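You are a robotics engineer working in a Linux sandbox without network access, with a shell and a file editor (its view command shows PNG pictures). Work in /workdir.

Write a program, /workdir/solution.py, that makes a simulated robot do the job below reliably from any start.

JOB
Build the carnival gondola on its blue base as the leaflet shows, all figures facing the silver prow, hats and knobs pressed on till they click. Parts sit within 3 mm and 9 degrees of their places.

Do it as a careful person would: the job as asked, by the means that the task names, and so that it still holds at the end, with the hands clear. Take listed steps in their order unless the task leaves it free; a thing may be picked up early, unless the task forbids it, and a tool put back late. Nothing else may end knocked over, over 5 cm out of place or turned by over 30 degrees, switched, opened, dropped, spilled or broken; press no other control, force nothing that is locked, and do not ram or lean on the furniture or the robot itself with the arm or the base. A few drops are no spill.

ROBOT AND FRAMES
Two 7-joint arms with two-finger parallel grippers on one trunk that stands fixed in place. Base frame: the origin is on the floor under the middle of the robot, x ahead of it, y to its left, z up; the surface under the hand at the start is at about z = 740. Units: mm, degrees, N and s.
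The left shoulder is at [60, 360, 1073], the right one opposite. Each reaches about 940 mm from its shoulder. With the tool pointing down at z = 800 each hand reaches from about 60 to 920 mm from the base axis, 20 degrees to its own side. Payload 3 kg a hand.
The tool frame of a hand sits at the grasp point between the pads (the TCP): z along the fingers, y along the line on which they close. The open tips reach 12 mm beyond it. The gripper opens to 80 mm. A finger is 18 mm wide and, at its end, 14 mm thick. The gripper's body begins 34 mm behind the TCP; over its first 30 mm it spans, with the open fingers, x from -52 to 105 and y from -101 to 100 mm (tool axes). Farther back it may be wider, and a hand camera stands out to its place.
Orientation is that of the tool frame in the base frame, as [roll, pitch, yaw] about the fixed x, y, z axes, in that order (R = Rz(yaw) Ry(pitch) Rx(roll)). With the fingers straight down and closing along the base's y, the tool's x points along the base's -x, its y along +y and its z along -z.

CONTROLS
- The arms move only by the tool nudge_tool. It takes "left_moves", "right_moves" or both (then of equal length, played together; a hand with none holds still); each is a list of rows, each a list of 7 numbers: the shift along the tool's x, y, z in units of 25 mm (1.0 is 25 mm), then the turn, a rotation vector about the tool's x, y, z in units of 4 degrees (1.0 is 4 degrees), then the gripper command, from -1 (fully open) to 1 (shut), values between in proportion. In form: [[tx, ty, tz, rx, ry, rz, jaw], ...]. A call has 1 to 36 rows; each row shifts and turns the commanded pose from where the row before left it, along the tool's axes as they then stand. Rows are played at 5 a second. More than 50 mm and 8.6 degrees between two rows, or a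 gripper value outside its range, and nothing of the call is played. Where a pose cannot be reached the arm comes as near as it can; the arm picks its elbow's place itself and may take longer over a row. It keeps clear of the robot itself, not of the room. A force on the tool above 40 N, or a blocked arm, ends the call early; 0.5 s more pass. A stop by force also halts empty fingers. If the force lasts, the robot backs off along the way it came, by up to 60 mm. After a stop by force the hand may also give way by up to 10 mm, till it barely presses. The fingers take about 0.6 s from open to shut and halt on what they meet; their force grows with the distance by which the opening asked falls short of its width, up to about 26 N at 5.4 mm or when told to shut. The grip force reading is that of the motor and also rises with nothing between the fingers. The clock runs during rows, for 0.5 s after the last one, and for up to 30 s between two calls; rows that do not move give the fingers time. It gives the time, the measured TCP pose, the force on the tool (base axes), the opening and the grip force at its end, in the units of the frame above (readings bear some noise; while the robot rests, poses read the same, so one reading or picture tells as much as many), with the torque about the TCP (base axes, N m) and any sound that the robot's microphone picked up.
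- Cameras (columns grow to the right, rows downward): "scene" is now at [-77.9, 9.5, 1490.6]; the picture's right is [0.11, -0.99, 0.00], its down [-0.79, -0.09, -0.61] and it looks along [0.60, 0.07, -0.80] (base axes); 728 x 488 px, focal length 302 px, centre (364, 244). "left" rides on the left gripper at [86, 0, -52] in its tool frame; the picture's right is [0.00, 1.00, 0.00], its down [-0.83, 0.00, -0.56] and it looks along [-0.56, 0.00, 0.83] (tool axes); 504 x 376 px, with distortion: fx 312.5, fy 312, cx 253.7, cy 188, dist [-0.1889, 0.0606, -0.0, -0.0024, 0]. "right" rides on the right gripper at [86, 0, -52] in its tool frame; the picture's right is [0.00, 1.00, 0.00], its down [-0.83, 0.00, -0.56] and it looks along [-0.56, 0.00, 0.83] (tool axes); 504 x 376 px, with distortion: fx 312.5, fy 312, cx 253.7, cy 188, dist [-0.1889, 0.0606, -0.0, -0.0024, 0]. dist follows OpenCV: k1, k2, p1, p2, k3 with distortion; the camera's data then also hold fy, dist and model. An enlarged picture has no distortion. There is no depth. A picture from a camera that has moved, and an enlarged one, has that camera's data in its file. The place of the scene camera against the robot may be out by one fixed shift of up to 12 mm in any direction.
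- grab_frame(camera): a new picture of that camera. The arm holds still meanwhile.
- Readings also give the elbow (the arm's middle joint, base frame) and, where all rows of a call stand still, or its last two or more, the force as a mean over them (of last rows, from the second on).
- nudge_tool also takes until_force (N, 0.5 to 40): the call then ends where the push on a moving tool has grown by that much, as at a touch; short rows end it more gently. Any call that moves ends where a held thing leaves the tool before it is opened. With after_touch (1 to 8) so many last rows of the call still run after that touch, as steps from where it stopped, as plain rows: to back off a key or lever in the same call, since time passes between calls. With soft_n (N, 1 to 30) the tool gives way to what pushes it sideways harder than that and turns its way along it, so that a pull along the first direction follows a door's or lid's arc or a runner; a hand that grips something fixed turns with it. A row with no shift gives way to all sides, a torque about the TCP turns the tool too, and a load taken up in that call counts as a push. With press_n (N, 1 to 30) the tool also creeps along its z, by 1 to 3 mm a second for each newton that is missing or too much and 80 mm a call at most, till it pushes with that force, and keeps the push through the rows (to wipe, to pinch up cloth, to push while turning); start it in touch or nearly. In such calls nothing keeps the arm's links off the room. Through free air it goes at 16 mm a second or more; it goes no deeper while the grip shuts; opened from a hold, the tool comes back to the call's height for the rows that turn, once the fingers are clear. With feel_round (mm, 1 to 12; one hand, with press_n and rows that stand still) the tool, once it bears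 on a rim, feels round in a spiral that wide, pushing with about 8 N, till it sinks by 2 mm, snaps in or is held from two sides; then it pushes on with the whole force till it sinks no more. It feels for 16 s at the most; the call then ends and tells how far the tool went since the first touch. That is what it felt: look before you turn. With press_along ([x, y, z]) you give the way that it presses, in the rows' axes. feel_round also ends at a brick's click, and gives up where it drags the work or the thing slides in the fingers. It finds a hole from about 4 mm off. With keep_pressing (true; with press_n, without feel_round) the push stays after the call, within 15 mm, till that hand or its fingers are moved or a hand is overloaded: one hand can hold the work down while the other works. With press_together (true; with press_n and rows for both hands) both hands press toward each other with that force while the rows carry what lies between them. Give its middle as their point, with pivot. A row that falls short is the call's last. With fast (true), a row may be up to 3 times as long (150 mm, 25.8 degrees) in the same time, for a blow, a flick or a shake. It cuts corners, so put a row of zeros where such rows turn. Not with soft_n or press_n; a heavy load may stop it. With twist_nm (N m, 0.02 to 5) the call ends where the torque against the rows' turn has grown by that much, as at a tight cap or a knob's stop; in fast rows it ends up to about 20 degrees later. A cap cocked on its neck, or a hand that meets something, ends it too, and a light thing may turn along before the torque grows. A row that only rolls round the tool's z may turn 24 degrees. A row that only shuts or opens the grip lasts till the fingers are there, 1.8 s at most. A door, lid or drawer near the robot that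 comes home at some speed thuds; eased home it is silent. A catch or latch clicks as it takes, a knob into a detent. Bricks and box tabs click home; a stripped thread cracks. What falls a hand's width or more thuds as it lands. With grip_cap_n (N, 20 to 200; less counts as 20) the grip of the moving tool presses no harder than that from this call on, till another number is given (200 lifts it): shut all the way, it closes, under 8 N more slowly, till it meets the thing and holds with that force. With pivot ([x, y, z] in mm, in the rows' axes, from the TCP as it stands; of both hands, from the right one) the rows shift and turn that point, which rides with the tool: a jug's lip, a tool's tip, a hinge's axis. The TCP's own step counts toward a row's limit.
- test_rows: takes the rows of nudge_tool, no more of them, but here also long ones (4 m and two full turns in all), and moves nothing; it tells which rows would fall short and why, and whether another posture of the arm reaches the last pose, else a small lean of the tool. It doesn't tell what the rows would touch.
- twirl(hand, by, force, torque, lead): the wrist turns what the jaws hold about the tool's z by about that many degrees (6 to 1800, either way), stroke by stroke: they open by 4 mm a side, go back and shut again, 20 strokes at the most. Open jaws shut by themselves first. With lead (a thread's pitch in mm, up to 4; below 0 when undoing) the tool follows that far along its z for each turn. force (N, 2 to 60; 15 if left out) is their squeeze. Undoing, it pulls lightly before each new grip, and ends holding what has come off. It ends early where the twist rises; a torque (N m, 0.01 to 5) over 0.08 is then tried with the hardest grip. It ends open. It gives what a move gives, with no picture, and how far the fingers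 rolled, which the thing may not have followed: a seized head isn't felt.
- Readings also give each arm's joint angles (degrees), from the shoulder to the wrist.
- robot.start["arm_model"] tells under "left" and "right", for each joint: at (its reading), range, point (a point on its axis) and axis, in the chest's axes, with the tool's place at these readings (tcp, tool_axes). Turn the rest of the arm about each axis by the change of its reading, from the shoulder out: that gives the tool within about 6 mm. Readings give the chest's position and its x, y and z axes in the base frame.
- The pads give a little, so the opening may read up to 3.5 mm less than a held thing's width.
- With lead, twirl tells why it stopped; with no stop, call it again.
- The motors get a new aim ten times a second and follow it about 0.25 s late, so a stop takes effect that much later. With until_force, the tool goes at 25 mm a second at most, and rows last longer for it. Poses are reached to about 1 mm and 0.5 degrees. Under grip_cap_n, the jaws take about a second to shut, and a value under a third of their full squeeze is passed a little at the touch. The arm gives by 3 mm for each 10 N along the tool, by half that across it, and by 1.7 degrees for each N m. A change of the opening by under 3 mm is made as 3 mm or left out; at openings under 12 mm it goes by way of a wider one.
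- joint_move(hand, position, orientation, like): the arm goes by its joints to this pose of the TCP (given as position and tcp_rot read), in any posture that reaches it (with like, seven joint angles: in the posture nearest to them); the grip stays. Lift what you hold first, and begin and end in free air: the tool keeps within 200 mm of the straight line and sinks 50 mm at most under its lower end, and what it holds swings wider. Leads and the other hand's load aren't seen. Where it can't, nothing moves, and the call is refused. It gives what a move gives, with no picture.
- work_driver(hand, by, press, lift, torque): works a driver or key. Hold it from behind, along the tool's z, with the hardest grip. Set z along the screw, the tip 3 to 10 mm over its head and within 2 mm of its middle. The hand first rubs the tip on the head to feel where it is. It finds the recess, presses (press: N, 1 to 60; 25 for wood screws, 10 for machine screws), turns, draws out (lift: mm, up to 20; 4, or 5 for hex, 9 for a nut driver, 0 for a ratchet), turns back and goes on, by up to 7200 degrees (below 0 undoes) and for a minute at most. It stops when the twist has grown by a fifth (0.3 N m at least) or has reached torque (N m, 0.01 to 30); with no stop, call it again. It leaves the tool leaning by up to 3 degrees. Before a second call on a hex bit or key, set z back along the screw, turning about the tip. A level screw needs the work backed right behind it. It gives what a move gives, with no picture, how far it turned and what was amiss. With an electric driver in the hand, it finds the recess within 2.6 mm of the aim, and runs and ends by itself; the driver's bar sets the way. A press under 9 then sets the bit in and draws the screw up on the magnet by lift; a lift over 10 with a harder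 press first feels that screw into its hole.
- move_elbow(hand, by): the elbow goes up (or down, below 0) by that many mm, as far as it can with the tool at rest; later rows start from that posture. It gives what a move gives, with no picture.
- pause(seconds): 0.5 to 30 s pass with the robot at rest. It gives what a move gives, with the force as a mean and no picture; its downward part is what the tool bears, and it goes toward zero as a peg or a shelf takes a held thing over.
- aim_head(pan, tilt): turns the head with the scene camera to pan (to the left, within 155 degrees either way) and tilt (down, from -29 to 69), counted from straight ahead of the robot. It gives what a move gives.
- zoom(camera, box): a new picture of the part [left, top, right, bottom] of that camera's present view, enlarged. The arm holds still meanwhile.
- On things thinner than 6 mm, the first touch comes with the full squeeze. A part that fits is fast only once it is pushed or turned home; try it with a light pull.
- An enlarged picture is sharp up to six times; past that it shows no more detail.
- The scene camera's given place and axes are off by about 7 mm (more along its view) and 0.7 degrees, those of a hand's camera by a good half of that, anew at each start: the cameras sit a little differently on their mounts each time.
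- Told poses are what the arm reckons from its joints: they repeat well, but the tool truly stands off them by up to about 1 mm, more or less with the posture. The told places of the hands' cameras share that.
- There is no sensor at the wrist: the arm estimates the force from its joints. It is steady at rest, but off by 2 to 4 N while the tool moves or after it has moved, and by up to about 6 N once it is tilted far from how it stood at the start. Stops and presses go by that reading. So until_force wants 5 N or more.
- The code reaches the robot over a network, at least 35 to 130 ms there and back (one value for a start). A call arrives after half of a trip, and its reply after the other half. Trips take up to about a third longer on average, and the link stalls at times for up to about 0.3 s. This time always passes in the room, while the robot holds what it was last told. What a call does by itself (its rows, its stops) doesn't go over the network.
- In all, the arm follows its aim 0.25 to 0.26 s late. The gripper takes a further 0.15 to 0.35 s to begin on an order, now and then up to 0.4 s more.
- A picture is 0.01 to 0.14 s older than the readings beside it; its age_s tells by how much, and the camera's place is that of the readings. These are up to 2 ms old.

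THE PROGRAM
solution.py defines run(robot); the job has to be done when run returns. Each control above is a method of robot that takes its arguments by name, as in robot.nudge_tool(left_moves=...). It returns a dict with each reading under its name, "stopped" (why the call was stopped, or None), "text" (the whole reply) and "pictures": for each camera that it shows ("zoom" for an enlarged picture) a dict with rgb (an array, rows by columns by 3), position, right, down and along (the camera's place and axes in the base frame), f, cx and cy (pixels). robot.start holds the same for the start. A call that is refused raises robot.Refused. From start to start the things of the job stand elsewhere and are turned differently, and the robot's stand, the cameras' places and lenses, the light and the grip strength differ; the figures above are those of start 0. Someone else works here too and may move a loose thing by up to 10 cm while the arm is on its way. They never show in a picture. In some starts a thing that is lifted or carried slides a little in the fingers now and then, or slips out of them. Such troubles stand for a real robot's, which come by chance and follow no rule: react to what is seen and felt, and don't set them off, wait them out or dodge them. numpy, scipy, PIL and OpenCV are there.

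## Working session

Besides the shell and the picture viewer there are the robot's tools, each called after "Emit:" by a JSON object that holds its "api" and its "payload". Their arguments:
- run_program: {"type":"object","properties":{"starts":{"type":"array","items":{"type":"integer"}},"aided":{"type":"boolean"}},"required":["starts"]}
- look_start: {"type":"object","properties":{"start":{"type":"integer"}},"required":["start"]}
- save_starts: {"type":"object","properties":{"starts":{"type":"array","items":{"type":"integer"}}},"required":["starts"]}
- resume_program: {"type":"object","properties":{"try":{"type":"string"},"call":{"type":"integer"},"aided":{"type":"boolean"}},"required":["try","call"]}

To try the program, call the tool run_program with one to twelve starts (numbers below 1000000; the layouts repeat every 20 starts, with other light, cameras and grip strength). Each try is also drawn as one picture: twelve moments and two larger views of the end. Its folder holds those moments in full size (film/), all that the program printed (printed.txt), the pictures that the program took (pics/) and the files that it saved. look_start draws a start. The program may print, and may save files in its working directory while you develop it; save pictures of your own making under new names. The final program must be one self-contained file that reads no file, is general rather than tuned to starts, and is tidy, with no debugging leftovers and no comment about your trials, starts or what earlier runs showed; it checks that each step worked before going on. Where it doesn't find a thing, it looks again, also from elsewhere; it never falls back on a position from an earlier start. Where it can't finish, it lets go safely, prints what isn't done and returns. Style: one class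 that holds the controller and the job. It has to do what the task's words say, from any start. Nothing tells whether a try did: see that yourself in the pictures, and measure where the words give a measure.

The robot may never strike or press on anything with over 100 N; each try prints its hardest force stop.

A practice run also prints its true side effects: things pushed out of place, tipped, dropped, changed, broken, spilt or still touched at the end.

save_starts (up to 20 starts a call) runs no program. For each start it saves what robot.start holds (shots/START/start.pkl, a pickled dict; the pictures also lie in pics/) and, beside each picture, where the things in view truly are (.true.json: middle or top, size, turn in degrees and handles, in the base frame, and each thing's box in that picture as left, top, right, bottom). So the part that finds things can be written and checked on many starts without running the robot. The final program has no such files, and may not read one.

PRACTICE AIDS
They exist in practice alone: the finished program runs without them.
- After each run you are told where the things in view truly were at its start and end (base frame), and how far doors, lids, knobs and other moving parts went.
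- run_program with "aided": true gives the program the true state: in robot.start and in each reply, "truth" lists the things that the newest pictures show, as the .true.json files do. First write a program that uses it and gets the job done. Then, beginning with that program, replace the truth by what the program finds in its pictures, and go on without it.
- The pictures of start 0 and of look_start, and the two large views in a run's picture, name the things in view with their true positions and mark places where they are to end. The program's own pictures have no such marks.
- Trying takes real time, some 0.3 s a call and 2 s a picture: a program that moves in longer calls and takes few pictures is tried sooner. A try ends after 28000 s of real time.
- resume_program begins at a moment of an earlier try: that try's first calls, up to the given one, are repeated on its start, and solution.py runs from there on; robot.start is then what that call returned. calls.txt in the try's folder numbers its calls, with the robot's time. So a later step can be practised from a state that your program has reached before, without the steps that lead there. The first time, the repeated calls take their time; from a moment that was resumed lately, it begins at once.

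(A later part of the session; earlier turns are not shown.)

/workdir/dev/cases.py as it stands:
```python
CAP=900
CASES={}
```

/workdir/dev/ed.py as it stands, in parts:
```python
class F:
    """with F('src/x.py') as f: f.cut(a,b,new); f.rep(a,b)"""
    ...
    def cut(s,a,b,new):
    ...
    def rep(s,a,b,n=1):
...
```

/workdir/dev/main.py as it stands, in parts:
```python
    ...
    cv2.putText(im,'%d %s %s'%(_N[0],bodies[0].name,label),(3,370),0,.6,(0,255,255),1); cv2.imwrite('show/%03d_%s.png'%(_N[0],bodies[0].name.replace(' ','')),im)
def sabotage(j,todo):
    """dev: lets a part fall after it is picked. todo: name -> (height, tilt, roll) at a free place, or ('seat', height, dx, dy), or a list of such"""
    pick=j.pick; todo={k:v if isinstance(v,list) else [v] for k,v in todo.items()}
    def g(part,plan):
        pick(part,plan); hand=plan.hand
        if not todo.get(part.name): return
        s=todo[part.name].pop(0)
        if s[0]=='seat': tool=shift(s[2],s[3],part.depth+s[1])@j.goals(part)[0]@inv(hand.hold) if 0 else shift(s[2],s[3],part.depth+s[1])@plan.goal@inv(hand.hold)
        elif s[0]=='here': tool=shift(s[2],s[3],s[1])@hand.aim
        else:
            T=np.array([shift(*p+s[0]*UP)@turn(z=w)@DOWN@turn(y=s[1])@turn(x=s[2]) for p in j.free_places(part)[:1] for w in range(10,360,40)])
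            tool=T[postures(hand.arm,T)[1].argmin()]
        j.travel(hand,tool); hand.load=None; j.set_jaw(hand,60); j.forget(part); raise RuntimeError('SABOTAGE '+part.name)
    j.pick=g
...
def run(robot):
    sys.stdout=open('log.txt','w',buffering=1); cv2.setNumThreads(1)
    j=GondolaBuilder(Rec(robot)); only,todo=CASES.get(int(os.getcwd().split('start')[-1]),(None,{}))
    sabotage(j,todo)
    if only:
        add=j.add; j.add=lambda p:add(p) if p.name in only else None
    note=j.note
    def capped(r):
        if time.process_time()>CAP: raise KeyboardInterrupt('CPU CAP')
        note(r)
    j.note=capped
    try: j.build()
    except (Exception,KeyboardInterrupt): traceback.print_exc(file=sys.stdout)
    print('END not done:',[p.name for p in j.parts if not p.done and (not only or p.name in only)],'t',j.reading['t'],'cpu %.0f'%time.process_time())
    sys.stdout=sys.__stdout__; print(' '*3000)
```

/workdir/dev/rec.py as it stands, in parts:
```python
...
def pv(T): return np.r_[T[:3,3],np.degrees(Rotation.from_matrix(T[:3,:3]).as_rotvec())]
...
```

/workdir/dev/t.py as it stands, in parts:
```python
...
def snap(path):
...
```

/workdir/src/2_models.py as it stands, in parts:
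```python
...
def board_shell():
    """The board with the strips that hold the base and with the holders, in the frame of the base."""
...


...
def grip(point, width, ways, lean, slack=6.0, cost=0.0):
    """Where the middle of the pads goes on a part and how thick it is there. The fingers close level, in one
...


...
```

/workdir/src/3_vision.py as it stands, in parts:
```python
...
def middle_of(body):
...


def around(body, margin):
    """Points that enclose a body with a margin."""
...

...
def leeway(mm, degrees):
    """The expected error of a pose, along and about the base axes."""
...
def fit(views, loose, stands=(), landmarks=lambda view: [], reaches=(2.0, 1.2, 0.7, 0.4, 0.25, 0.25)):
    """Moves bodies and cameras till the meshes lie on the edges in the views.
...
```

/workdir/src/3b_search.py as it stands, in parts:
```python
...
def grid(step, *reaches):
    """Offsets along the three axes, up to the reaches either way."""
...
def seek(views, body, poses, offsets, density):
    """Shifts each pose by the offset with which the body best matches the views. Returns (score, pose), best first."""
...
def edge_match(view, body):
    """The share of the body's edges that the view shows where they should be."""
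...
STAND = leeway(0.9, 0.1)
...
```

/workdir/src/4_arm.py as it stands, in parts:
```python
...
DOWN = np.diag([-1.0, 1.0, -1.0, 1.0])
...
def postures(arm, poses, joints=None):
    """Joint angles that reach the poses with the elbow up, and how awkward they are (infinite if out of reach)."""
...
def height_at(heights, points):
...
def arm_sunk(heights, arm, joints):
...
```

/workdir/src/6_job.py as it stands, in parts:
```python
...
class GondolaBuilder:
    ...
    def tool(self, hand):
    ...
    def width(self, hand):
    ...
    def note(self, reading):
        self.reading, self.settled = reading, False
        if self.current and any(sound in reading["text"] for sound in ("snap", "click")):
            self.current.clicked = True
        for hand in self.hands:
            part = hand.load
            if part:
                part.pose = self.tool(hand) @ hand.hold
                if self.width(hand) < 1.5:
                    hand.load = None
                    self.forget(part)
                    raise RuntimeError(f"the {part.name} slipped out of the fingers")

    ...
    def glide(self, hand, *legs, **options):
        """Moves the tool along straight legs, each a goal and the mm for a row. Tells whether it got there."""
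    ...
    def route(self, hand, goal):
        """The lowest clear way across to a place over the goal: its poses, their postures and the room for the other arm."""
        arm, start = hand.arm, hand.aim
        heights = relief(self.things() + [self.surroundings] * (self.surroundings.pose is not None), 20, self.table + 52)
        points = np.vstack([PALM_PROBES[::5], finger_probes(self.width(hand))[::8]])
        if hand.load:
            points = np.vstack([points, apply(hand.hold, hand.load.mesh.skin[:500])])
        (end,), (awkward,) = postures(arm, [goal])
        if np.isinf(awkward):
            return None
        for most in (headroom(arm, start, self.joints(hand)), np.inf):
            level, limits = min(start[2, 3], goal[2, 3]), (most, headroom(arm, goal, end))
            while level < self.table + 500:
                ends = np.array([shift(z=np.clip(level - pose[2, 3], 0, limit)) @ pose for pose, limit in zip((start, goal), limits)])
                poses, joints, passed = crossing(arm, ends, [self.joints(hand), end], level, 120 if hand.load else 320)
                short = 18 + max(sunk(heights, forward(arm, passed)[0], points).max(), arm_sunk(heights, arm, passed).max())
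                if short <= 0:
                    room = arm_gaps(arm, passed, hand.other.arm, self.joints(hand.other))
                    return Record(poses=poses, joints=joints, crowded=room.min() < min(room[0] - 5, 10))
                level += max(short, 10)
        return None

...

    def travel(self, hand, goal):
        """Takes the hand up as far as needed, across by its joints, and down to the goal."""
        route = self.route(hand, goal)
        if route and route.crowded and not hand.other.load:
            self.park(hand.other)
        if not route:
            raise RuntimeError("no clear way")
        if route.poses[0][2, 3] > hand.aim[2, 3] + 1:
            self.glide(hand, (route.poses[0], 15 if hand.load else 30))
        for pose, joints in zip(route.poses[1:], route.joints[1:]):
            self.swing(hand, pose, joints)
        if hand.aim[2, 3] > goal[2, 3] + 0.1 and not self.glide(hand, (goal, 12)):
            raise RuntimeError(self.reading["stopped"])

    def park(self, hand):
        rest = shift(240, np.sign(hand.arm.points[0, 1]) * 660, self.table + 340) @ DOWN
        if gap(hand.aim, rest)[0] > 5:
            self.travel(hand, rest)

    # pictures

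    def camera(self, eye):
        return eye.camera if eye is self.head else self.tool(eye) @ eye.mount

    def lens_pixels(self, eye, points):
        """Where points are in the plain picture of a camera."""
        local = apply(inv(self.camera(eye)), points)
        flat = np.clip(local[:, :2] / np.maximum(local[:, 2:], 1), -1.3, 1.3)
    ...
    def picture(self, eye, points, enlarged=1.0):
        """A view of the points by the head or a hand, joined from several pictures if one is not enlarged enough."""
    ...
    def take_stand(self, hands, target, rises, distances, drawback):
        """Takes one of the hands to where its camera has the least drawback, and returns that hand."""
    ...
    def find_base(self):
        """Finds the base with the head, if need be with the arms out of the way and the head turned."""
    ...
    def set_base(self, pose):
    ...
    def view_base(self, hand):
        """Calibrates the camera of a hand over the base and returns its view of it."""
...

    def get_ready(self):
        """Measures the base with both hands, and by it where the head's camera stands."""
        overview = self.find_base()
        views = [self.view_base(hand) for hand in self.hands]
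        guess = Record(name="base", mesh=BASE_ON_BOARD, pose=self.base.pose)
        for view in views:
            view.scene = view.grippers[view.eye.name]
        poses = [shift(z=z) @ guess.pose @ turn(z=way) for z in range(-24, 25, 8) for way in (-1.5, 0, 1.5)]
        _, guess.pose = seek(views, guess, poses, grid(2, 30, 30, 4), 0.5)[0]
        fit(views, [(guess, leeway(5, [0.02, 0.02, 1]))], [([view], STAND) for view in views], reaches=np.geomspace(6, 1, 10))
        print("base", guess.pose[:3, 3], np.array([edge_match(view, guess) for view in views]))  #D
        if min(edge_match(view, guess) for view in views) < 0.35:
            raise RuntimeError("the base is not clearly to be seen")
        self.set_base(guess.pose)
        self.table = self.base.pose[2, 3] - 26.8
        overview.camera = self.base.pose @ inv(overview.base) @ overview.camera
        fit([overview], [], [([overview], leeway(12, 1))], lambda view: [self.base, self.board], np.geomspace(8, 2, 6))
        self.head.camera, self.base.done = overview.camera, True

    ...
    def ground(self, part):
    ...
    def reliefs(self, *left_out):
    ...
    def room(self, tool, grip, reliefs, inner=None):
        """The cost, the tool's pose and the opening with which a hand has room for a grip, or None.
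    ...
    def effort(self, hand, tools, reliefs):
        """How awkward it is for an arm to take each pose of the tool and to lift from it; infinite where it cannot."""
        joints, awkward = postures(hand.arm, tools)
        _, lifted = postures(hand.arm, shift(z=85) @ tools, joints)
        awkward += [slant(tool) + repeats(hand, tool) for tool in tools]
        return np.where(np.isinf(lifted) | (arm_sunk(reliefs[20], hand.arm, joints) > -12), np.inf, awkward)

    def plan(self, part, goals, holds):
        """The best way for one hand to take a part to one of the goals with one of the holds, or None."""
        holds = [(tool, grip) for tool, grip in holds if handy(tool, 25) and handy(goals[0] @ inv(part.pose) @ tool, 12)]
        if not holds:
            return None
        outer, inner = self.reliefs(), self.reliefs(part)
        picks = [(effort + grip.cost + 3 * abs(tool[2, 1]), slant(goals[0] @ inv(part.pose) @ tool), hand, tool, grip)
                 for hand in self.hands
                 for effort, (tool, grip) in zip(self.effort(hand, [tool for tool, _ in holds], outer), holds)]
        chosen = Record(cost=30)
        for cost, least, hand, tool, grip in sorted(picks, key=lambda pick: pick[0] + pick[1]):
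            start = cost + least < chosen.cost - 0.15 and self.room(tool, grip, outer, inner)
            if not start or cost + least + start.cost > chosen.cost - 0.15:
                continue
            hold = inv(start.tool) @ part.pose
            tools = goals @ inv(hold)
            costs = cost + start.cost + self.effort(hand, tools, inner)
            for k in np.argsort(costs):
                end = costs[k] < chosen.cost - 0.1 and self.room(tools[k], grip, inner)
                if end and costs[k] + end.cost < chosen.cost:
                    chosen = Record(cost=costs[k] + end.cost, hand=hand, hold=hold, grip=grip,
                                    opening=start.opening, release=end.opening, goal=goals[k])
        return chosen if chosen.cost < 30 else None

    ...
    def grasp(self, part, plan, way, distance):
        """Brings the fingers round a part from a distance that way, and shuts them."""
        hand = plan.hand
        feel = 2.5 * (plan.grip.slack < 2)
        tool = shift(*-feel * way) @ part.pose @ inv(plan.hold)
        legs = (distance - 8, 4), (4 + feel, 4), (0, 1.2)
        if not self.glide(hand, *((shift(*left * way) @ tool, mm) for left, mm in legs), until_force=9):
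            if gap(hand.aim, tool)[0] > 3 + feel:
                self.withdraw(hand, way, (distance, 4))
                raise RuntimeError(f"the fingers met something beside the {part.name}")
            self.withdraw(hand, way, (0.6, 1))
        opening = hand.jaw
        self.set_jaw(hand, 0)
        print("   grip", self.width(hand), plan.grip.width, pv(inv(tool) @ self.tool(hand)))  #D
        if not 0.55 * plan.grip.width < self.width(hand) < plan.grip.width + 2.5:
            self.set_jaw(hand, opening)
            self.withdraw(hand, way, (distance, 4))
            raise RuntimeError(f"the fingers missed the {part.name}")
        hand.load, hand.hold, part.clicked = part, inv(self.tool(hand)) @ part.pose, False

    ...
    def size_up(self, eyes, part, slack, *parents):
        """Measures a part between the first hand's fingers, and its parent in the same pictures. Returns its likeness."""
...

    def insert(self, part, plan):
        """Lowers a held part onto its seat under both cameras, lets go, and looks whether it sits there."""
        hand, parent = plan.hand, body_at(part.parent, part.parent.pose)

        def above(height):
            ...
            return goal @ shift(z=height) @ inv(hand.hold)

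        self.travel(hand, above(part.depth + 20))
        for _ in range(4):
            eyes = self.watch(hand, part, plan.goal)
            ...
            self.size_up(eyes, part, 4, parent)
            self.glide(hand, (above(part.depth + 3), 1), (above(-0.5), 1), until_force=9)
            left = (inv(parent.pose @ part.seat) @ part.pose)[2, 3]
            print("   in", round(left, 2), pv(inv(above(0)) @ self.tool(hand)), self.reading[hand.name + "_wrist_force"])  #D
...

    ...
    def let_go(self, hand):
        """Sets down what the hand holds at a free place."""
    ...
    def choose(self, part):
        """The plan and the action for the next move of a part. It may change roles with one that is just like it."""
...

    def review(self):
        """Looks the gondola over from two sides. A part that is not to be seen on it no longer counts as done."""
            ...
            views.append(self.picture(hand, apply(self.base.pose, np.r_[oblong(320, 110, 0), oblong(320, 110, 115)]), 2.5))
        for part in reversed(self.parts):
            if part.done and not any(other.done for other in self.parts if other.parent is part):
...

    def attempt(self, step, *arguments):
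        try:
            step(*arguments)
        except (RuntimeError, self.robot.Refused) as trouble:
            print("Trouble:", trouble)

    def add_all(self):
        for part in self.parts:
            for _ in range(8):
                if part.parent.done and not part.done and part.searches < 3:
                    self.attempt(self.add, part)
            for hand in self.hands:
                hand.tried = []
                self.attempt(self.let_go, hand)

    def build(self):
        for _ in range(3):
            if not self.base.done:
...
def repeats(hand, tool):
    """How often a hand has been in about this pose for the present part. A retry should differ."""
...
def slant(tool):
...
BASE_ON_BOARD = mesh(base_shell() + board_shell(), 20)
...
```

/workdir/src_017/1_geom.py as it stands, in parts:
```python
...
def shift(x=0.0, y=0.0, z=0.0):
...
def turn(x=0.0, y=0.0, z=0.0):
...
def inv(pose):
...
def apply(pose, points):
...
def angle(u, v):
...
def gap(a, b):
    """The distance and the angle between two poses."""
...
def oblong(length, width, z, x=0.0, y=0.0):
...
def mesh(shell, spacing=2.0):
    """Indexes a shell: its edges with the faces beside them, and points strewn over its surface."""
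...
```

```bash
cd /workdir && cat > /tmp/e.py <<'E'
exec(open('dev/ed.py').read())
with F('src/6_job.py') as f:
    f.rep('''return Record(poses=poses, joints=joints, crowded=room.min() < min(room[0] - 5, 10))''',
          '''return Record(poses=poses, joints=joints, goal=goal, crowded=max(min(room[0] - 5, 10) - room.min(), 0))''')
    f.rep('''"""The lowest clear way across to a place over the goal: its poses, their postures and the room for the other arm."""''',
          '''"""The lowest clear way across to a place over the goal: its poses, their postures and how it crowds the other arm."""''')
    f.cut('''    def travel(self, hand, goal):''','''        if route.poses[0][2, 3] > hand.aim''','''    def follow(self, hand, route):
        """Takes the hand up as far as needed, across by its joints, and down to the goal."""
        if not route:
            raise RuntimeError("no clear way")
''')
    f.cut('''        if hand.aim[2, 3] > goal[2, 3] + 0.1''','''    # pictures''','''        if hand.aim[2, 3] > route.goal[2, 3] + 0.1 and not self.glide(hand, (route.goal, 12)):
            raise RuntimeError(self.reading["stopped"])

    def travel(self, hand, goal):
        route = self.route(hand, goal)
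        if route and route.crowded and not hand.other.load:
            self.park(hand.other)
            route = self.route(hand, goal)
        self.follow(hand, route)

    def resting_place(self, hand):
        return shift(240, np.sign(hand.arm.points[0, 1]) * 660, self.table + 340) @ DOWN

    def park(self, hand):
        """Takes a hand aside. If the other one is in its way and can get out better, that one goes first."""
        if gap(hand.aim, self.resting_place(hand))[0] < 5:
            return
        route = self.route(hand, self.resting_place(hand))
        if route and route.crowded and not hand.other.load:
            other_route = self.route(hand.other, self.resting_place(hand.other))
            if other_route and other_route.crowded < route.crowded:
                self.follow(hand.other, other_route)
        self.follow(hand, route)

''')
    f.cut('''    def get_ready(self):''','''        self.table = self.base.pose[2, 3] - 26.8''','''    def measure_base(self, views):
        guess = Record(name="base", mesh=BASE_ON_BOARD, pose=self.base.pose)
        for view in views:
            view.scene = view.grippers[view.eye.name] + self.parts
        poses = [shift(z=z) @ guess.pose @ turn(z=way) for z in range(-24, 25, 8) for way in (-1.5, 0, 1.5)]
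        _, guess.pose = seek(views, guess, poses, grid(2, 30, 30, 4), 0.5)[0]
        fit(views, [(guess, leeway(5, [0.02, 0.02, 1]))], [([view], STAND) for view in views], reaches=np.geomspace(6, 1, 10))
        print("   base", pv(guess.pose), np.array([edge_match(view, guess) for view in views]))  #D
        if min(edge_match(view, guess) for view in views) < 0.35:
            raise RuntimeError("the base is not clearly to be seen")
        return guess.pose

    def get_ready(self):
        """Measures the base with both hands, and by it where the head's camera stands."""
        overview = self.find_base()
        self.set_base(self.measure_base([self.view_base(hand) for hand in self.hands]))
''')
    f.cut('''        """How awkward it is for an arm''','''    def plan(self, part, goals, holds):''','''        """How awkward it is for an arm to come down to each pose of the tool and to lift from it.

        Infinite where it cannot, or has failed twice."""
        above, _ = postures(hand.arm, shift(z=30) @ tools)
        joints, awkward = postures(hand.arm, tools, above)
        _, lifted = postures(hand.arm, shift(z=85) @ tools, above)
        tries = np.array([repeats(hand, tool) for tool in tools])
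        barred = np.isinf(lifted) | (tries > 1) | (arm_sunk(reliefs[20], hand.arm, joints) > -12)
        return np.where(barred, np.inf, awkward + tries + [slant(tool) for tool in tools])

'''.replace('above, _ =','above, coming =').replace('np.isinf(lifted)','np.isinf(coming + lifted)'))
    f.rep('''        if not 0.55 * plan.grip.width < self.width(hand) < plan.grip.width + 2.5:
''','''        pushed_aside = abs((inv(tool) @ self.tool(hand))[1, 3]) > 3
        if pushed_aside or not 0.55 * plan.grip.width < self.width(hand) < plan.grip.width + 2.5:
''')
    f.cut('''    def review(self):''','''        for part in reversed(self.parts):''','''    def side_views(self, points, enlarged):
        """Views of points on the base from over its two near corners."""
        middle = apply(self.base.pose, [0, 20, 65])
        for side in (-1, 1):
            sight = self.base.pose[:3, :3] @ [0.45 * side, -1, 1]
            hand = self.take_stand(self.hands, middle, (35, 45, 55), (360,), lambda eye: angle(eye - middle, sight) / 5)
            yield self.picture(hand, points, enlarged)

    def check_base(self):
        """Looks whether the base has been pushed. If so, all that stands on its board has gone along."""
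        for hand in self.hands:
            self.let_go(hand)
        before, pose = self.base.pose, self.measure_base(list(self.side_views(around(self.base, 20), 1.0)))
        pose[2, 3] = before[2, 3]
        if np.any(np.greater(gap(before, pose), (2.5, 0.8))):
            carried = [part for part in self.parts
                       if part.pose is not None and height_at(self.ground(part), middle_of(part)) > self.table + 5]
            self.set_base(pose)
            for part in carried:
                part.pose, part.measured = self.base.pose @ inv(before) @ part.pose, False
            print("   BASE MOVED", gap(before, pose))  #D

    def review(self):
        """Looks the gondola over from two sides. A part that is not to be seen on it no longer counts as done."""
        views = list(self.side_views(apply(self.base.pose, np.r_[oblong(320, 110, 0), oblong(320, 110, 115)]), 2.5))
''')
    f.cut('''    def attempt(self, step''','''            for hand in self.hands:
                hand.tried''','''    def attempt(self, step, *arguments):
        """Takes a step and tells whether it went without trouble."""
        try:
            step(*arguments)
        except (RuntimeError, self.robot.Refused) as trouble:
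            print("Trouble:", trouble)
            return False
        return True

    def add_all(self):
        for part in self.parts:
            for _ in range(8):
                if part.done or not part.parent.done or part.searches > 2:
                    break
                if not self.attempt(self.add, part):
                    self.attempt(self.check_base)
''')
E
cat dev/ed.py; python /tmp/e.py && ./build.sh dev/rec.py dev/cases.py dev/main.py && grep -n "def follow" -A14 src/6_job.py | head -20; cat src/3b_search.py
```

```text
class F:
    """with F('src/x.py') as f: f.cut(a,b,new); f.rep(a,b)"""
    def __init__(s,p): s.p='/workdir/'+p; s.s=open(s.p).read()
    def __enter__(s): return s
    def __exit__(s,e,*a):
        if e is None: open(s.p,'w').write(s.s)
    def cut(s,a,b,new):
        assert s.s.count(a)==1,(a,s.s.count(a)); i=s.s.index(a); k=s.s.index(b,i+1) if b else len(s.s); s.s=s.s[:i]+new+s.s[k:]
    def rep(s,a,b,n=1):
        assert s.s.count(a)==n,(a,s.s.count(a)); s.s=s.s.replace(a,b)
2232 solution.py
126:    def follow(self, hand, route):
127-        """Takes the hand up as far as needed, across by its joints, and down to the goal."""
128-        if not route:
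129-            raise RuntimeError("no clear way")
130-        if route.poses[0][2, 3] > hand.aim[2, 3] + 1:
131-            self.glide(hand, (route.poses[0], 15 if hand.load else 30))
132-        for pose, joints in zip(route.poses[1:], route.joints[1:]):
133-            self.swing(hand, pose, joints)
134-        if hand.aim[2, 3] > route.goal[2, 3] + 0.1 and not self.glide(hand, (route.goal, 12)):
135-            raise RuntimeError(self.reading["stopped"])
136-
137-    def travel(self, hand, goal):
138-        route = self.route(hand, goal)
139-        if route and route.crowded and not hand.other.load:
140-            self.park(hand.other)
# ------------------------------------------------------------------------------------------ search

# The least and the most hue (degrees), saturation and value that each paint shows.
PAINTS = {
    "black": ((-180, 0.00, 0), (180, 0.30, 58)), "white": ((-180, 0.00, 80), (180, 0.22, 255)),
    "gold": ((32, 0.62, 60), (50, 1.00, 255)), "silver": ((-180, 0.00, 70), (180, 0.42, 255)),
    "red": ((-6, 0.55, 35), (10, 1.00, 255)), "bluish": ((-145, 0.30, 35), (-125, 1.00, 255)),
    "pink": ((-26, 0.48, 50), (-10, 0.75, 255)), "purple": ((-105, 0.38, 25), (-70, 0.85, 255)),
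    "skin": ((20, 0.22, 90), (38, 0.45, 255)), "hair": ((0, 0.20, 20), (32, 0.55, 68)),
    "straw": ((39, 0.36, 90), (52, 0.58, 255)), "oak": ((28, 0.53, 50), (37, 0.75, 255)),
    "water": ((-164, 0.45, 50), (-148, 0.90, 255)), "reddish": ((-6, 0.25, 35), (10, 1.00, 255)),
    "bare": ((-180, 0.00, 45), (180, 0.38, 255)),
}
STRIPES = {"red stripes": "reddish", "blue stripes": "bluish"}


def paint_map(rgb, paint):
    """How well each pixel goes with a paint, from 0 to 1."""
    if paint in STRIPES:
        return np.maximum(paint_map(rgb, STRIPES[paint]), 0.7 * paint_map(rgb, "white"))
    colours = cv2.cvtColor(rgb.astype(np.float32), cv2.COLOR_RGB2HSV)
    colours[..., 0] = (colours[..., 0] + 180) % 360 - 180
    colours -= colours.clip(*np.float32(PAINTS[paint]))
    return np.exp(-(colours ** 2 @ np.float32([6, 0.09, 18]) ** -2))


def paint_share(colours, paint):
    """How well colours go with a paint. Stripes have to show both their colours."""
    both = (STRIPES[paint], "white") if paint in STRIPES else ()
    return min([paint_map(colours, paint).mean()] + [5 * paint_map(colours, one).mean() for one in both])


def paints_of(body):
    return sorted(set(body.mesh.paints) & {*PAINTS, *STRIPES})


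def paint_spots(view, body, count):
    """Pixels where the view should show the body's paints, and these paints."""
    shape, eye = body.mesh, view.camera[:3, 3]
    faces, spots = shape.skin_faces[:4 * count], shape.skin[:4 * count]
    facing = (shape.normals[faces] * unit(apply(inv(body.pose), eye) - spots)).sum(1) > 0.35
    keep = np.flatnonzero(facing & np.isin(shape.paints[faces], [*PAINTS, *STRIPES]))[:count]
    points = apply(body.pose, spots[keep])
    seen = in_picture(view, project(view, points)) & ~hidden(eye, points, scene_with(view.scene, body), 0.2)
    return project(view, points[seen]), shape.paints[faces[keep[seen]]]


def shrunk(view, middle, radius, density):
    """The part of a view round a point, with no more than so many pixels for each mm."""
    factor = min(1.0, density / scale_at(view, middle))
    corners = project(view, middle + radius * np.array(list(itertools.product((-1, 1), repeat=3))))
    low = corners.min(0).clip(0, view.size - 12 / factor).clip(0).astype(int)
    high = np.maximum(corners.max(0), low + 12 / factor).astype(int)
    rgb = cv2.resize(view.rgb[low[1]:high[1], low[0]:high[0]], None, fx=factor, fy=factor, interpolation=cv2.INTER_AREA)
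    eye = view.camera[:3, 3]
    near = [body for body in view.scene if body.pose is not None and np.linalg.norm(
        np.cross(middle_of(body) - eye, unit(middle - eye))) < body.mesh.radius + radius]
    return make_view(rgb, view.camera, view.f * factor, (view.centre - low + 0.5) * factor - 0.5, near)


def edge_maps(view):
    """How clear an edge there is at or beside each pixel, for eight directions."""
    tones, grain = tones_and_grain(view.packed)
    across, down = cv2.Sobel(tones, -1, 1, 0, scale=1 / 8), cv2.Sobel(tones, -1, 0, 1, scale=1 / 8)
    xx, xy, yy = (np.einsum("ijk,ijk->ij", a, b) for a, b in ((across, across), (across, down), (down, down)))
    del across, down
    for double in np.arange(8, dtype=np.float32) * np.pi / 4:
        excess = (xx - yy) * np.cos(double) + 2 * xy * np.sin(double)
        strength = np.sqrt(np.abs(xx + yy + excess) / 2) - np.sqrt(np.abs(xx + yy - excess) / 2)
        strength = np.maximum(strength - 0.5 * grain, 0)
        yield strength / (strength + 0.04 * (tones[..., 0] + 24))


def best(scored):
    return max(scored, key=lambda entry: entry[0])


def grid(step, *reaches):
    """Offsets along the three axes, up to the reaches either way."""
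    steps = [step * np.arange(-(reach // step), reach // step + 1) for reach in reaches]
    return np.stack(np.meshgrid(*steps), -1).reshape(-1, 3)


def density_for(body):
    """The pixels for each mm at which a body is searched for."""
    return max(20 / body.mesh.radius, 0.9 if body.mesh.radius < 100 else 0.35)


def seek(views, body, poses, offsets, density):
    """Shifts each pose by the offset with which the body best matches the views. Returns (score, pose), best first."""
    middles = np.array([apply(pose, body.mesh.middle) for pose in poses])
    middle = middles.mean(0)
    radius = body.mesh.radius + np.abs(middles - middle).max() + np.abs(offsets).max()
    paints = paints_of(body)
    scores = np.zeros((len(poses), len(offsets)), np.float32)
    for view in views:
        view = shrunk(view, middle, radius, density)
        layers = np.array([*edge_maps(view), *(paint_map(view.rgb, paint) for paint in paints)], np.float32)
        moves = (project(view, middle + offsets) - project(view, middle)).round().astype(int)
        border = np.abs(moves).max()
        layers = np.pad(layers, [(0, 0), (border, border), (border, border)])
        strides = [1, layers.shape[2]]
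        moves, move_of = np.unique(moves @ strides, return_inverse=True)

        def response(pixels, layer):
            cells = (pixels.round().astype(int) + border) @ strides + layer * layers[0].size
            return layers.take(cells[:, None] + moves).sum(0) / (len(cells) + 6)

        for k, pose in enumerate(poses):
            _, pixels, normals = outline(view, body_at(body, pose), 110)
            edges = response(pixels, np.round(np.arctan2(normals[:, 1], normals[:, 0]) * 8 / np.pi).astype(int) % 8)
            pixels, names = paint_spots(view, body_at(body, pose), 70)
            scores[k] += np.sqrt(edges * response(pixels, 8 + np.searchsorted(paints, names)))[move_of]
    best = scores.max(1) / len(views)
    return [(best[k], shift(*offsets[scores[k].argmax()]) @ poses[k]) for k in np.argsort(-best)]


def edge_match(view, body):
    """The share of the body's edges that the view shows where they should be."""
    points, pixels, normals = outline(view, body, 500)
    if not len(points):
        return 0.0
    tolerance = max(1.0, 0.3 * np.median(scale_at(view, points)))
    offsets, clear = nearest_edges(view, pixels, normals, 1.5 * tolerance)
    return (clear * np.exp(-(offsets / tolerance) ** 2)).sum() / (len(points) + 10)


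def colours_seen(view, body):
    """The colours that a view shows on a body, and the paints that the body has there."""
    pixels, names = paint_spots(view, body, 200)
    return view.rgb[tuple(pixels.round().astype(int).T[::-1])], names


def paint_match(view, body):
    """How well the view shows each of the body's paints where it should be."""
    colours, names = colours_seen(view, body)
    matches = [(0.01 + paint_share(colours[None, names == paint], paint)) ** np.mean(names == paint) for paint in set(names)]
    return np.prod(matches) * len(names) / (len(names) + 4)


def bareness(views, body):
    """How free of stripes a pole's foot is, which tells it from the top. It is 0.7 where no such foot is seen."""
    feet = [colours[None, names == "bare"] for colours, names in (colours_seen(view, body) for view in views)]
    return np.hstack([[0.7] * 4] + [paint_map(foot, "bare")[0] for foot in feet if foot.size]).mean()


def likeness(views, part, pose):
    """How well the views show a body where it is thought to be; 1 is what is usual for it."""
    body = body_at(part, pose)
    return np.mean([edge_match(view, body) * paint_match(view, body) ** 0.4 for view in views]) / part.usual


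def broadside(body, eye):
    """How large a body looks to an eye: 1 from its broadest side, little for a plate edge on."""
    spread = np.cov(body.mesh.skin[:200].T)
    sight = unit(apply(inv(body.pose), eye) - body.mesh.middle)
    return np.sqrt(np.linalg.eigvalsh(spread)[0] * sight @ np.linalg.solve(spread, sight))


def distinct(directions, degrees, symmetry):
    """Thins out directions in the frame of a part that looks the same after so many turns about z."""
    turns = np.array([turn(z=360 * k / symmetry)[:3, :3] for k in range(symmetry)])
    kept, taken = [], np.zeros((0, 3))
    for direction in directions:
        if np.all(taken @ direction < np.cos(np.radians(degrees))):
            kept.append(direction)
            taken = np.r_[taken, turns @ direction]
    return kept


def resting_sides(part):
    """The directions in a part that can point down while it lies on a table."""
    hull, weight = ConvexHull(part.mesh.corners), part.mesh.skin.mean(0)
    normals, heights = hull.equations[:, :3], -hull.equations @ np.r_[weight, 1]
    feet = np.c_[weight + normals * heights[:, None], np.ones(len(heights))]
    stable = np.flatnonzero((feet @ hull.equations.T).max(1) < 0.05)
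    return distinct([-UP, *normals[stable[np.argsort(heights[stable])]]], 50, part.symmetry)


def resting_poses(part, middle, side):
    """Poses about a middle with one side down, turned about the vertical in steps of a few pixels."""
    step = np.degrees(4.5 / (part.mesh.radius * density_for(part)))
    laid = frame(Rotation.align_vectors([-UP], [side])[0].as_matrix()) @ shift(*-part.mesh.middle)
    ways = np.arange(0, 360 / part.symmetry if abs(side[2]) > 0.999 else 360, step)
    return [shift(*middle) @ turn(z=way) @ laid for way in ways]


def spins(part, pose):
    """The poses in which a part looks the same."""
    return [pose @ turn(z=360 * k / part.symmetry) for k in range(part.symmetry)]


def offset_from(part, pose, goal):
    """How far a part's pose is from a goal, in mm at its middle and in degrees."""
    middle = shift(*part.mesh.middle * ([1, 1, 1] if part.symmetry == 1 else UP))
    mm, degrees = min((gap(same @ middle, goal @ middle) for same in spins(part, pose)), key=lambda pair: pair[1])
    return mm, angle(pose[:3, 2], goal[:3, 2]) if part.symmetry == ROUND else degrees


def differing(part, ranked, count, degrees):
    """The first few of the ranked poses that lie some way apart or are turned by so much from each other."""
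    kept = []
    for _, pose in ranked:
        if len(kept) < count and all(np.any(np.greater(offset_from(part, pose, other), (5, degrees))) for other in kept):
            kept.append(pose)
    return kept


def fitted(views, part, ranked, count):
    """Fits the first few of the ranked poses that differ. Returns (likeness, pose) for each."""
    found = []
    for pose in differing(part, ranked, count, 22):
        guess, own = body_at(part, pose), [copy.copy(view) for view in views]
        stands = [([view], STAND) for view in own if len(own) > 1]
        fit(own, [(guess, leeway(4, 12))], stands, reaches=np.geomspace(2.5 / density_for(part), 0.25, 9))
        found.append((likeness(own, part, guess.pose), guess.pose))
    return found


def telling(views, part, pose):
    """Whether a match would mean something. Seen edge on, a part goes with any straight line."""
    return max(broadside(body_at(part, pose), view.camera[:3, 3]) for view in views) > 0.35


def seek_any_way(views, part, middle, reaches):
    """Ranks poses of a part that may lean in any way: the best of many attitudes are varied in ever finer steps."""
    density, centre = density_for(part), shift(*part.mesh.middle)

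    def ranking(poses, step, reach, finer):
        poses = [pose for pose in poses if telling(views, part, pose)]
        return seek(views, part, poses, grid(step / density, *np.minimum(reaches, reach / density)), finer * density)

    count = 600 + int(2 * part.mesh.radius ** 2 / part.symmetry)
    ranked = ranking(shift(*middle) @ ATTITUDES[:count] @ inv(centre), 1.15, np.inf, 1.15)
    for count, degrees, finer in ((40, 8, 1.3), (12, 4, 1.6)):
        turns = [centre @ turn(*vector) @ inv(centre) for vector in degrees * grid(1, 1, 1, 1)]
        poses = [pose @ more for pose in differing(part, ranked, count, 2 * degrees) for more in turns]
        ranked = ranking(poses, 1 / finer, 3.1 / finer, finer)
    return ranked


def above_ground(part, pose, ground):
    """The share of a part that is not sunk in a relief; what plugs into a hole does not count."""
    points = apply(pose, part.mesh.skin[part.mesh.skin[:, 2] >= part.depth * (part.name in HOLDERS)])
    return np.mean(points[:, 2] > height_at(ground, points) - 1.8)


def landed(part, pose, ground):
    """The pose set right on a relief, if it is so near to it that the part must rest there."""
    depth = sunk(ground, [pose], np.r_[part.mesh.corners, part.mesh.skin])[0]
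    return shift(z=depth * (abs(depth) < 4)) @ pose


def spun(views, part, pose):
    """Likenesses and poses for the turns of a part about its own axis that go best with the views."""
    fine = density_for(part)
    poses = [pose @ turn(z=way) for way in range(0, 360 // part.symmetry, 6) if part.symmetry != ROUND]
    return fitted(views, part, seek(views, part, poses, grid(0.6 / fine, *[0.7 / fine] * 3), 2 * fine), 3) if poses else []


def end_over_end(part, pose):
    middle = shift(*part.mesh.middle)
    return pose @ middle @ turn(x=180) @ inv(middle)


def encloses(body, point):
    """Whether a point lies well inside a body that has no large hollows."""
    return (ConvexHull(apply(body.pose, body.mesh.corners)).equations @ np.r_[point, 1]).max() < -3


def recognise(views, part, reach, ground):
    """The likeness and the pose of a part that is within reach of where it is thought to be, however it lies."""
    middle, fine = middle_of(part), density_for(part)
    coarse = [shrunk(view, middle, part.mesh.radius + reach, fine) for view in views]
    found = []

    def keep(scored):
        """Of poses that match alike, the one that explains more edges is worth more."""
        for score, pose in scored:
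            score *= above_ground(part, pose, ground) ** 3
            edges = sum(len(outline(view, body_at(part, pose), 2000)[0]) for view in coarse)
            found.append((score * edges ** 0.4 * bareness(views, body_at(part, pose)) ** 2, score, pose))

    def try_out(poses, count):
        keep(fitted(views, part, seek(views, part, poses, grid(1.2 / fine, reach, reach, reach), fine), count))

    try_out([part.pose], 1)
    for side in resting_sides(part):
        try_out(resting_poses(part, middle, side), 2)
        if best(found)[1] > CLEARLY + 0.1:
            break
    if best(found)[1] < CLEARLY:
        keep(fitted(views, part, seek_any_way(views, part, middle, [reach] * 3), 4))
    try_out([end_over_end(part, best(found)[2])], 1)
    keep(spun(views, part, best(found)[2]))
    _, score, pose = best(found)
    return score, landed(part, pose, ground)


def silhouette(view, *bodies):
    mask = np.zeros(view.size[::-1], np.uint8)
    for body in bodies:
        triangles = apply(body.pose, body.mesh.corners)[body.mesh.faces]
        ahead = apply(inv(view.camera), triangles)[..., 2].min(1) > 30
        for triangle in project(view, triangles[ahead]):
            cv2.fillConvexPoly(mask, triangle.round().astype(np.int32), 1)
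    return mask


def sightings(view, part, free, ground):
    """The places round which the free pixels of a view have most of a part's paints and of edges."""
    names, amounts = np.unique(part.mesh.paints[part.mesh.skin_faces], return_counts=True)
    blur = 0.3 * part.mesh.radius * scale_at(view, on_level(view, view.size / 2, TABLE))

    def share(layer):
        return cv2.GaussianBlur(np.float32(layer * free), (0, 0), blur)

    signs = share(functools.reduce(np.maximum, edge_maps(view)) ** 2)
    for name, amount in zip(names, amounts / amounts.sum()):
        if name in paints_of(part):
            signs *= (0.02 + share(paint_map(view.rgb, STRIPES.get(name, name)))) ** amount
    for _ in range(5):
        _, strength, _, pixel = cv2.minMaxLoc(signs)
        cv2.circle(signs, pixel, int(3.5 * blur), 0, -1)
        if strength > 0.002:
            place = on_level(view, pixel, TABLE + 25)
            yield apply(grounded(view, place + circle(6, -10), ground), place)


def grounded(view, points, ground):
    """The shift along the line of sight after which the points rest on a relief."""
    moves = np.arange(-90, 80)[:, None] * unit(points.mean(0) - view.camera[:3, 3])
    clouds = points + moves[:, None]
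    return shift(*moves[np.argmax(np.mean(clouds[..., 2] < height_at(ground, clouds) + 1, 1) > 0.15)])


def resting_at(view, part, place, ground, leaning):
    """The likeness and the pose of a part that lies, or maybe leans, about where a view shows a place."""
    views, reaches = [Record(**{**vars(view), "scene": []})], (4 + 0.45 * part.mesh.radius) * (1 - UP)
    poses = [pose for side in resting_sides(part) for pose in resting_poses(part, place, side) if telling(views, part, pose)]
    found = fitted(views, part, seek(views, part, poses, grid(1 / density_for(part), *reaches), density_for(part)), 3)
    if leaning and best(found)[0] < CLEARLY:
        found += fitted(views, part, seek_any_way(views, part, place, reaches), 4)
    score, pose = best((score * telling(views, part, pose), pose) for score, pose in found)
    return score, grounded(view, apply(pose, part.mesh.skin[:200]), ground) @ pose


def blue_slab(view):
    """The pose of the blue patch that is most like the base in size, but for a half turn."""
    mask = cv2.morphologyEx(np.uint8(paint_map(view.rgb, "water") > 0.4), cv2.MORPH_CLOSE, np.ones((3, 3)))
    slabs = [cv2.minAreaRect(on_level(view, pixels[:, 0], TABLE + 27)[:, :2].astype(np.float32))
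             for pixels in cv2.findContours(mask, cv2.RETR_EXTERNAL, cv2.CHAIN_APPROX_SIMPLE)[0]]
    slabs = [(abs(max(size) - 350) + abs(min(size) - 130), *centre, way + 90 * (size[0] < size[1]))
             for centre, size, way in slabs]
    misfit, x, y, way = min(slabs, default=(np.inf, 0, 0, 0))
    return shift(x, y, TABLE + 27) @ turn(z=way) if misfit < 70 else None


TABLE = 740.0
ATTITUDES = np.array([frame(rotation) for rotation in Rotation.random(4000, 0).as_matrix()])
STAND = leeway(0.9, 0.1)
CLEARLY, FAIRLY, FAINTLY = 0.8, 0.6, 0.42
```

```bash
cd /workdir && cat > dev/slips.py <<'E'
import glob,re,numpy as np
for f in sorted(glob.glob('/workdir/runs/0[1-9][0-9]_*/log.txt')):
    L=open(f).read().split('\n'); b=None
    for i,l in enumerate(L):
        if l.strip().startswith('base') and b is None: b=np.array(re.search(r'\[(.*?)\]',l).group(1).split()[:3],float)
        m=re.match('Trouble: the (.*) slipped',l)
        if m:
            how=L[i-1].split()[2] if len(L[i-1].split())>2 else ''; p=None; nxt=''
            for k in L[i+1:]:
                if k.strip().startswith('inspect '+m.group(1)): p=np.array(re.search(r'\[(.*?)\]',k).group(1).split()[:3],float)-b
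                if k.startswith(('PLAN','Trouble')): nxt=k[:45]; break
            print(f.split('/')[3][:3],f.split('/')[3][9:],m.group(1),how[:5],None if p is None else np.array([-p[1],p[0],p[2]]).round().astype(int),nxt.replace(m.group(1),'').replace('PLAN','')[:22])
E
python dev/slips.py
```

```text
017 40 lantern joint [127 170 -21]   haul right 4.9 56 68
017 43 gentleman nudge [214 156 -15]   haul right 2.78 71 7
017 43 gentleman joint [ 99 -93  -5]   haul left 2.52 38 38
017 43 blue pole nudge [346 -65 -11]   direct left 0.01 31 
017 43 second knob nudge [333 -39 -11]   haul right 2.28 34 3
017 43 second knob nudge [ 114 -194   -9]   direct right 3.19 34
021 40 gentleman nudge [30 -7 15]   direct left 3.39 43 
021 52 gentleman joint [-219  -25   -4]   upright right 5.1 25
022 61 gondolier joint [-81 -80  -5]   upright left 4.84 30
022 61 gondolier joint [ -92 -291  -15]   upright right 4.83 2
022 61 straw hat joint [-174 -115  -16]   direct left 0.09 35 
022 61 second knob joint None  lantern haul left 2.0
022 61 second knob joint [-243  -24   -9]   haul left 3.11 36 36
025 101 second knob nudge [-340  -10   -9]   direct right 3.65 34
025 101 second knob nudge [-336  -11   -9]   direct left 3.26 34 
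026 115 first knob nudge [297   5  -9]   direct right 3.83 27
026 118 gondolier joint [-254  -82   -5]   haul left 1.74 40 40
026 118 red pole joint [251   9 -11]   haul right 2.84 32 3
026 118 blue pole nudge [344 -65 -13]   direct right 0.01 31
026 132 gentleman nudge [ 19 -16  28]   upright right 4.12 4
026 132 gentleman nudge [29 -7 20]   direct left 2.94 43 
026 132 straw hat nudge [-314  152  -27]   direct left 0.11 35 
```

```bash
cd /workdir && cat > /tmp/e.py <<'E'
exec(open('dev/ed.py').read())
with F('src/6_job.py') as f:
    f.rep('''    def insert(self, part, plan):
''','''    def feel_in(self, hand):
        """Feels for the hole with a part that bears on its rim."""
        reading = self.robot.nudge_tool(**{hand.name + "_moves": [[0, 0, 0, 0, 0, 0, 1]] * 5}, press_n=9, feel_round=3,
                                        press_along=(-hand.aim[2, :3]).tolist())
        self.reading = reading
        hand.aim = self.tool(hand)
        self.note(reading)

    def insert(self, part, plan):
''')
    f.rep('''        self.travel(hand, above(part.depth + 20))
''','''        def left():
            return (inv(parent.pose @ part.seat) @ part.pose)[2, 3]

        self.travel(hand, above(part.depth + 20))
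''')
    f.cut('''            self.glide(hand, (above(part.depth + 3), 1), (above(-0.5), 1), until_force=9)
''','''                break
''','''            parent.pose = BIAS(_) @ parent.pose  #D
            self.glide(hand, (above(part.depth + 3), 1), (above(-0.5), 1), until_force=9)
            print("   in", round(left(), 2), pv(inv(above(0)) @ self.tool(hand)), self.reading[hand.name + "_wrist_force"])  #D
            if 3.2 < left() < part.depth + 2.5:
                _before = self.tool(hand)[:3, 3]  #D
                self.feel_in(hand)
                print("   felt", round(left(), 2), self.tool(hand)[:3, 3] - _before, self.reading[hand.name + "_wrist_force"], self.reading["stopped"])  #D
                self.size_up(eyes, part, 4, parent)
            if left() < 3.2:
''')
with F('dev/main.py') as f:
    f.rep('def sabotage(j,todo):','''_START=int(os.getcwd().split('start')[-1]) if 'start' in os.getcwd() else -1
_R=np.random.default_rng(1)
def BIAS(k):
    if k or _START not in BIASED: return np.eye(4)
    a=_R.uniform(0,6.3); d=BIASED[_START]*np.array([np.cos(a),np.sin(a)]); print('   bias',d); return shift(*d)
def sabotage(j,todo):''')
    f.rep('''        if s[0]=='seat':''','''        if s[0]=='belief':
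            C=j.base.pose@shift(s[1],s[2])@turn(z=s[3])@inv(j.base.pose); j.set_base(C@j.base.pose); plan.goal=C@plan.goal
            for p in j.parts:
                if p is not part and p.pose is not None and apply(p.pose,p.mesh.corners)[:,2].min()>j.table+5: p.pose=C@p.pose
            print('Trouble: SABOTAGE belief'); return
        if s[0]=='seat':''')
    f.rep("CASES.get(int(os.getcwd().split('start')[-1]),(None,{}))","CASES.get(_START,(None,{}))")
open('dev/cases.py','w').write('''CAP=900
BIASED={141:1.3,142:1.3,139:1.3,143:2.2}
CASES={144:(None,{'lady':('belief',6,-3,0.7),'first knob':('belief',-7,1,0)})}
''')
E
python /tmp/e.py && cat dev/rec.py && ./build.sh dev/rec.py dev/cases.py dev/main.py && cat > /tmp/a.py <<'E'
import os
os.environ['OMP_NUM_THREADS']=os.environ['OPENBLAS_NUM_THREADS']='1'
exec(open('/workdir/dev/t.py').read())
for f in sorted(glob.glob('/tmp/snap/026_start119/*choose*'))[:14]+['/tmp/snap/026_start116/0595_choose_firstknob.pkl']:
    j,(part,)=snap(f); t=time.time(); j.choose(part); print('   ',round(time.time()-t,1))
E
python /tmp/a.py | paste - -; grep PLAN runs/026_start119/log.txt | head -14 | cut -c1-60
```

```text
import pickle,time,os,sys,traceback
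np.set_printoptions(precision=2,suppress=True,linewidth=220)
def pv(T): return np.r_[T[:3,3],np.degrees(Rotation.from_matrix(T[:3,:3]).as_rotvec())]
class Rec:
    """records all calls; pictures are kept as PNG bytes"""
    def __init__(s,robot):
        s._r=robot; s.start=robot.start; s.Refused=robot.Refused; s._f=open('rec.pkl','wb'); s.n=0; s._put('start',{},robot.start)
    def _put(s,name,kw,o):
        if isinstance(o,dict):
            o=dict(o); o['pictures']={k:dict(p,rgb=cv2.imencode('.png',np.asarray(p['rgb'],np.uint8),[cv2.IMWRITE_PNG_COMPRESSION,1])[1]) for k,p in (o.get('pictures') or {}).items()}
        pickle.dump((name,kw,o),s._f); s._f.flush()
    def __getattr__(s,name):
        def call(**kw):
            s.n+=1
            try: o=getattr(s._r,name)(**kw)
            except s.Refused as e: s._put(name,kw,str(e)); print('   REFUSED',s.n,name,e); raise
            s._put(name,kw,o); s.last=o
            extra=[l for l in o['text'].split('\n') if l and not l.startswith(('left_','right_','chest','head','t:','stops so far')) and 'joints allow' not in l] if name!='zoom' else []
            if extra: print('   #',s.n,name,extra)
            return o
        return call
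2259 solution.py
PLAN hull direct left 0.37 70 70 tilts [0, 0] call 0	    0.5
PLAN curl direct left 0.12 24 24 tilts [0, 0] call 0	    0.2
PLAN comb direct right 0.03 24 24 tilts [2, 0] call 0	    0.2
PLAN seat direct right 0.3 53 53 tilts [0, 0] call 0	    0.4
PLAN lantern direct right 4.51 22 34 tilts [53, 53] call 0	    0.8
PLAN lantern direct left 3.4 34 27 tilts [43, 45] call 0	    0.2
PLAN gondolier direct left 0.02 37 37 tilts [0, 0] call 0	    0.6
PLAN lady direct left 0.85 37 30 tilts [15, 15] call 0	    2.7
PLAN gentleman direct right 0.19 37 37 tilts [0, 0] call 0	    0.8
PLAN straw hat direct right 0.11 35 35 tilts [0, 0] call 0	    0.2
PLAN black hat direct left 0.16 45 45 tilts [0, 0] call 0	    0.1
PLAN oar direct right 2.56 24 12 tilts [20, 22] call 0	    1.0
PLAN red pole direct right 0.0 31 31 tilts [0, 0] call 0	    0.7
PLAN blue pole direct right 0.07 31 31 tilts [0, 0] call 0	    0.7
PLAN first knob direct right 5.6 40 40 tilts [22, 68] call 0	    0.2
PLAN hull direct left 0.37 70 70 tilts [0, 0] call 117
PLAN curl direct left 0.12 24 24 tilts [0, 0] call 150
PLAN comb direct right 0.03 24 24 tilts [2, 0] call 189
PLAN seat direct right 0.3 53 53 tilts [0, 0] call 224
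PLAN lantern direct right 4.51 22 34 tilts [53, 53] call 263
PLAN lantern direct left 3.4 34 27 tilts [43, 45] call 335
PLAN gondolier direct left 0.02 37 37 tilts [0, 0] call 367
PLAN lady direct left 0.86 37 30 tilts [15, 15] call 394
PLAN gentleman direct right 0.19 37 37 tilts [0, 0] call 421
PLAN straw hat direct right 0.11 35 35 tilts [0, 0] call 456
PLAN black hat direct left 0.16 45 45 tilts [0, 0] call 495
PLAN oar direct right 2.56 24 12 tilts [20, 22] call 534
PLAN red pole direct right 0.0 31 31 tilts [0, 0] call 573
PLAN blue pole direct right 0.07 31 31 tilts [0, 0] call 612
```

```bash
cd /workdir; cat > /tmp/a.py <<'E'
import os
os.environ['OMP_NUM_THREADS']=os.environ['OPENBLAS_NUM_THREADS']='1'
exec(open('/workdir/dev/t.py').read())
for f in ['/tmp/snap/026_start119/0646_choose_firstknob.pkl','/tmp/snap/026_start119/0769_choose_firstknob.pkl','/tmp/snap/026_start116/0595_choose_firstknob.pkl']:
    j,(part,)=snap(f); j.board.mesh=mesh(board_shell(),20); j.board.patch_pose=None; t=time.time(); plan,_=j.choose(part); print('   ',round(time.time()-t,1), middle_of(part), bool(j.route(plan.hand,shift(z=30)@part.pose@inv(plan.hold))))
E
python /tmp/a.py | paste - -
```

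```text
PLAN first knob direct right 3.65 34 34 tilts [30, 61] call 0	    0.5 [ 495.61 -309.62  756.38] True
PLAN first knob haul right 3.24 34 34 tilts [20, 20] call 0	    5.5 [ 379.44 -367.65  756.39] True
PLAN first knob direct right 4.46 40 34 tilts [30, 60] call 0	    0.4 [ 561.95 -311.62  757.36] True
```

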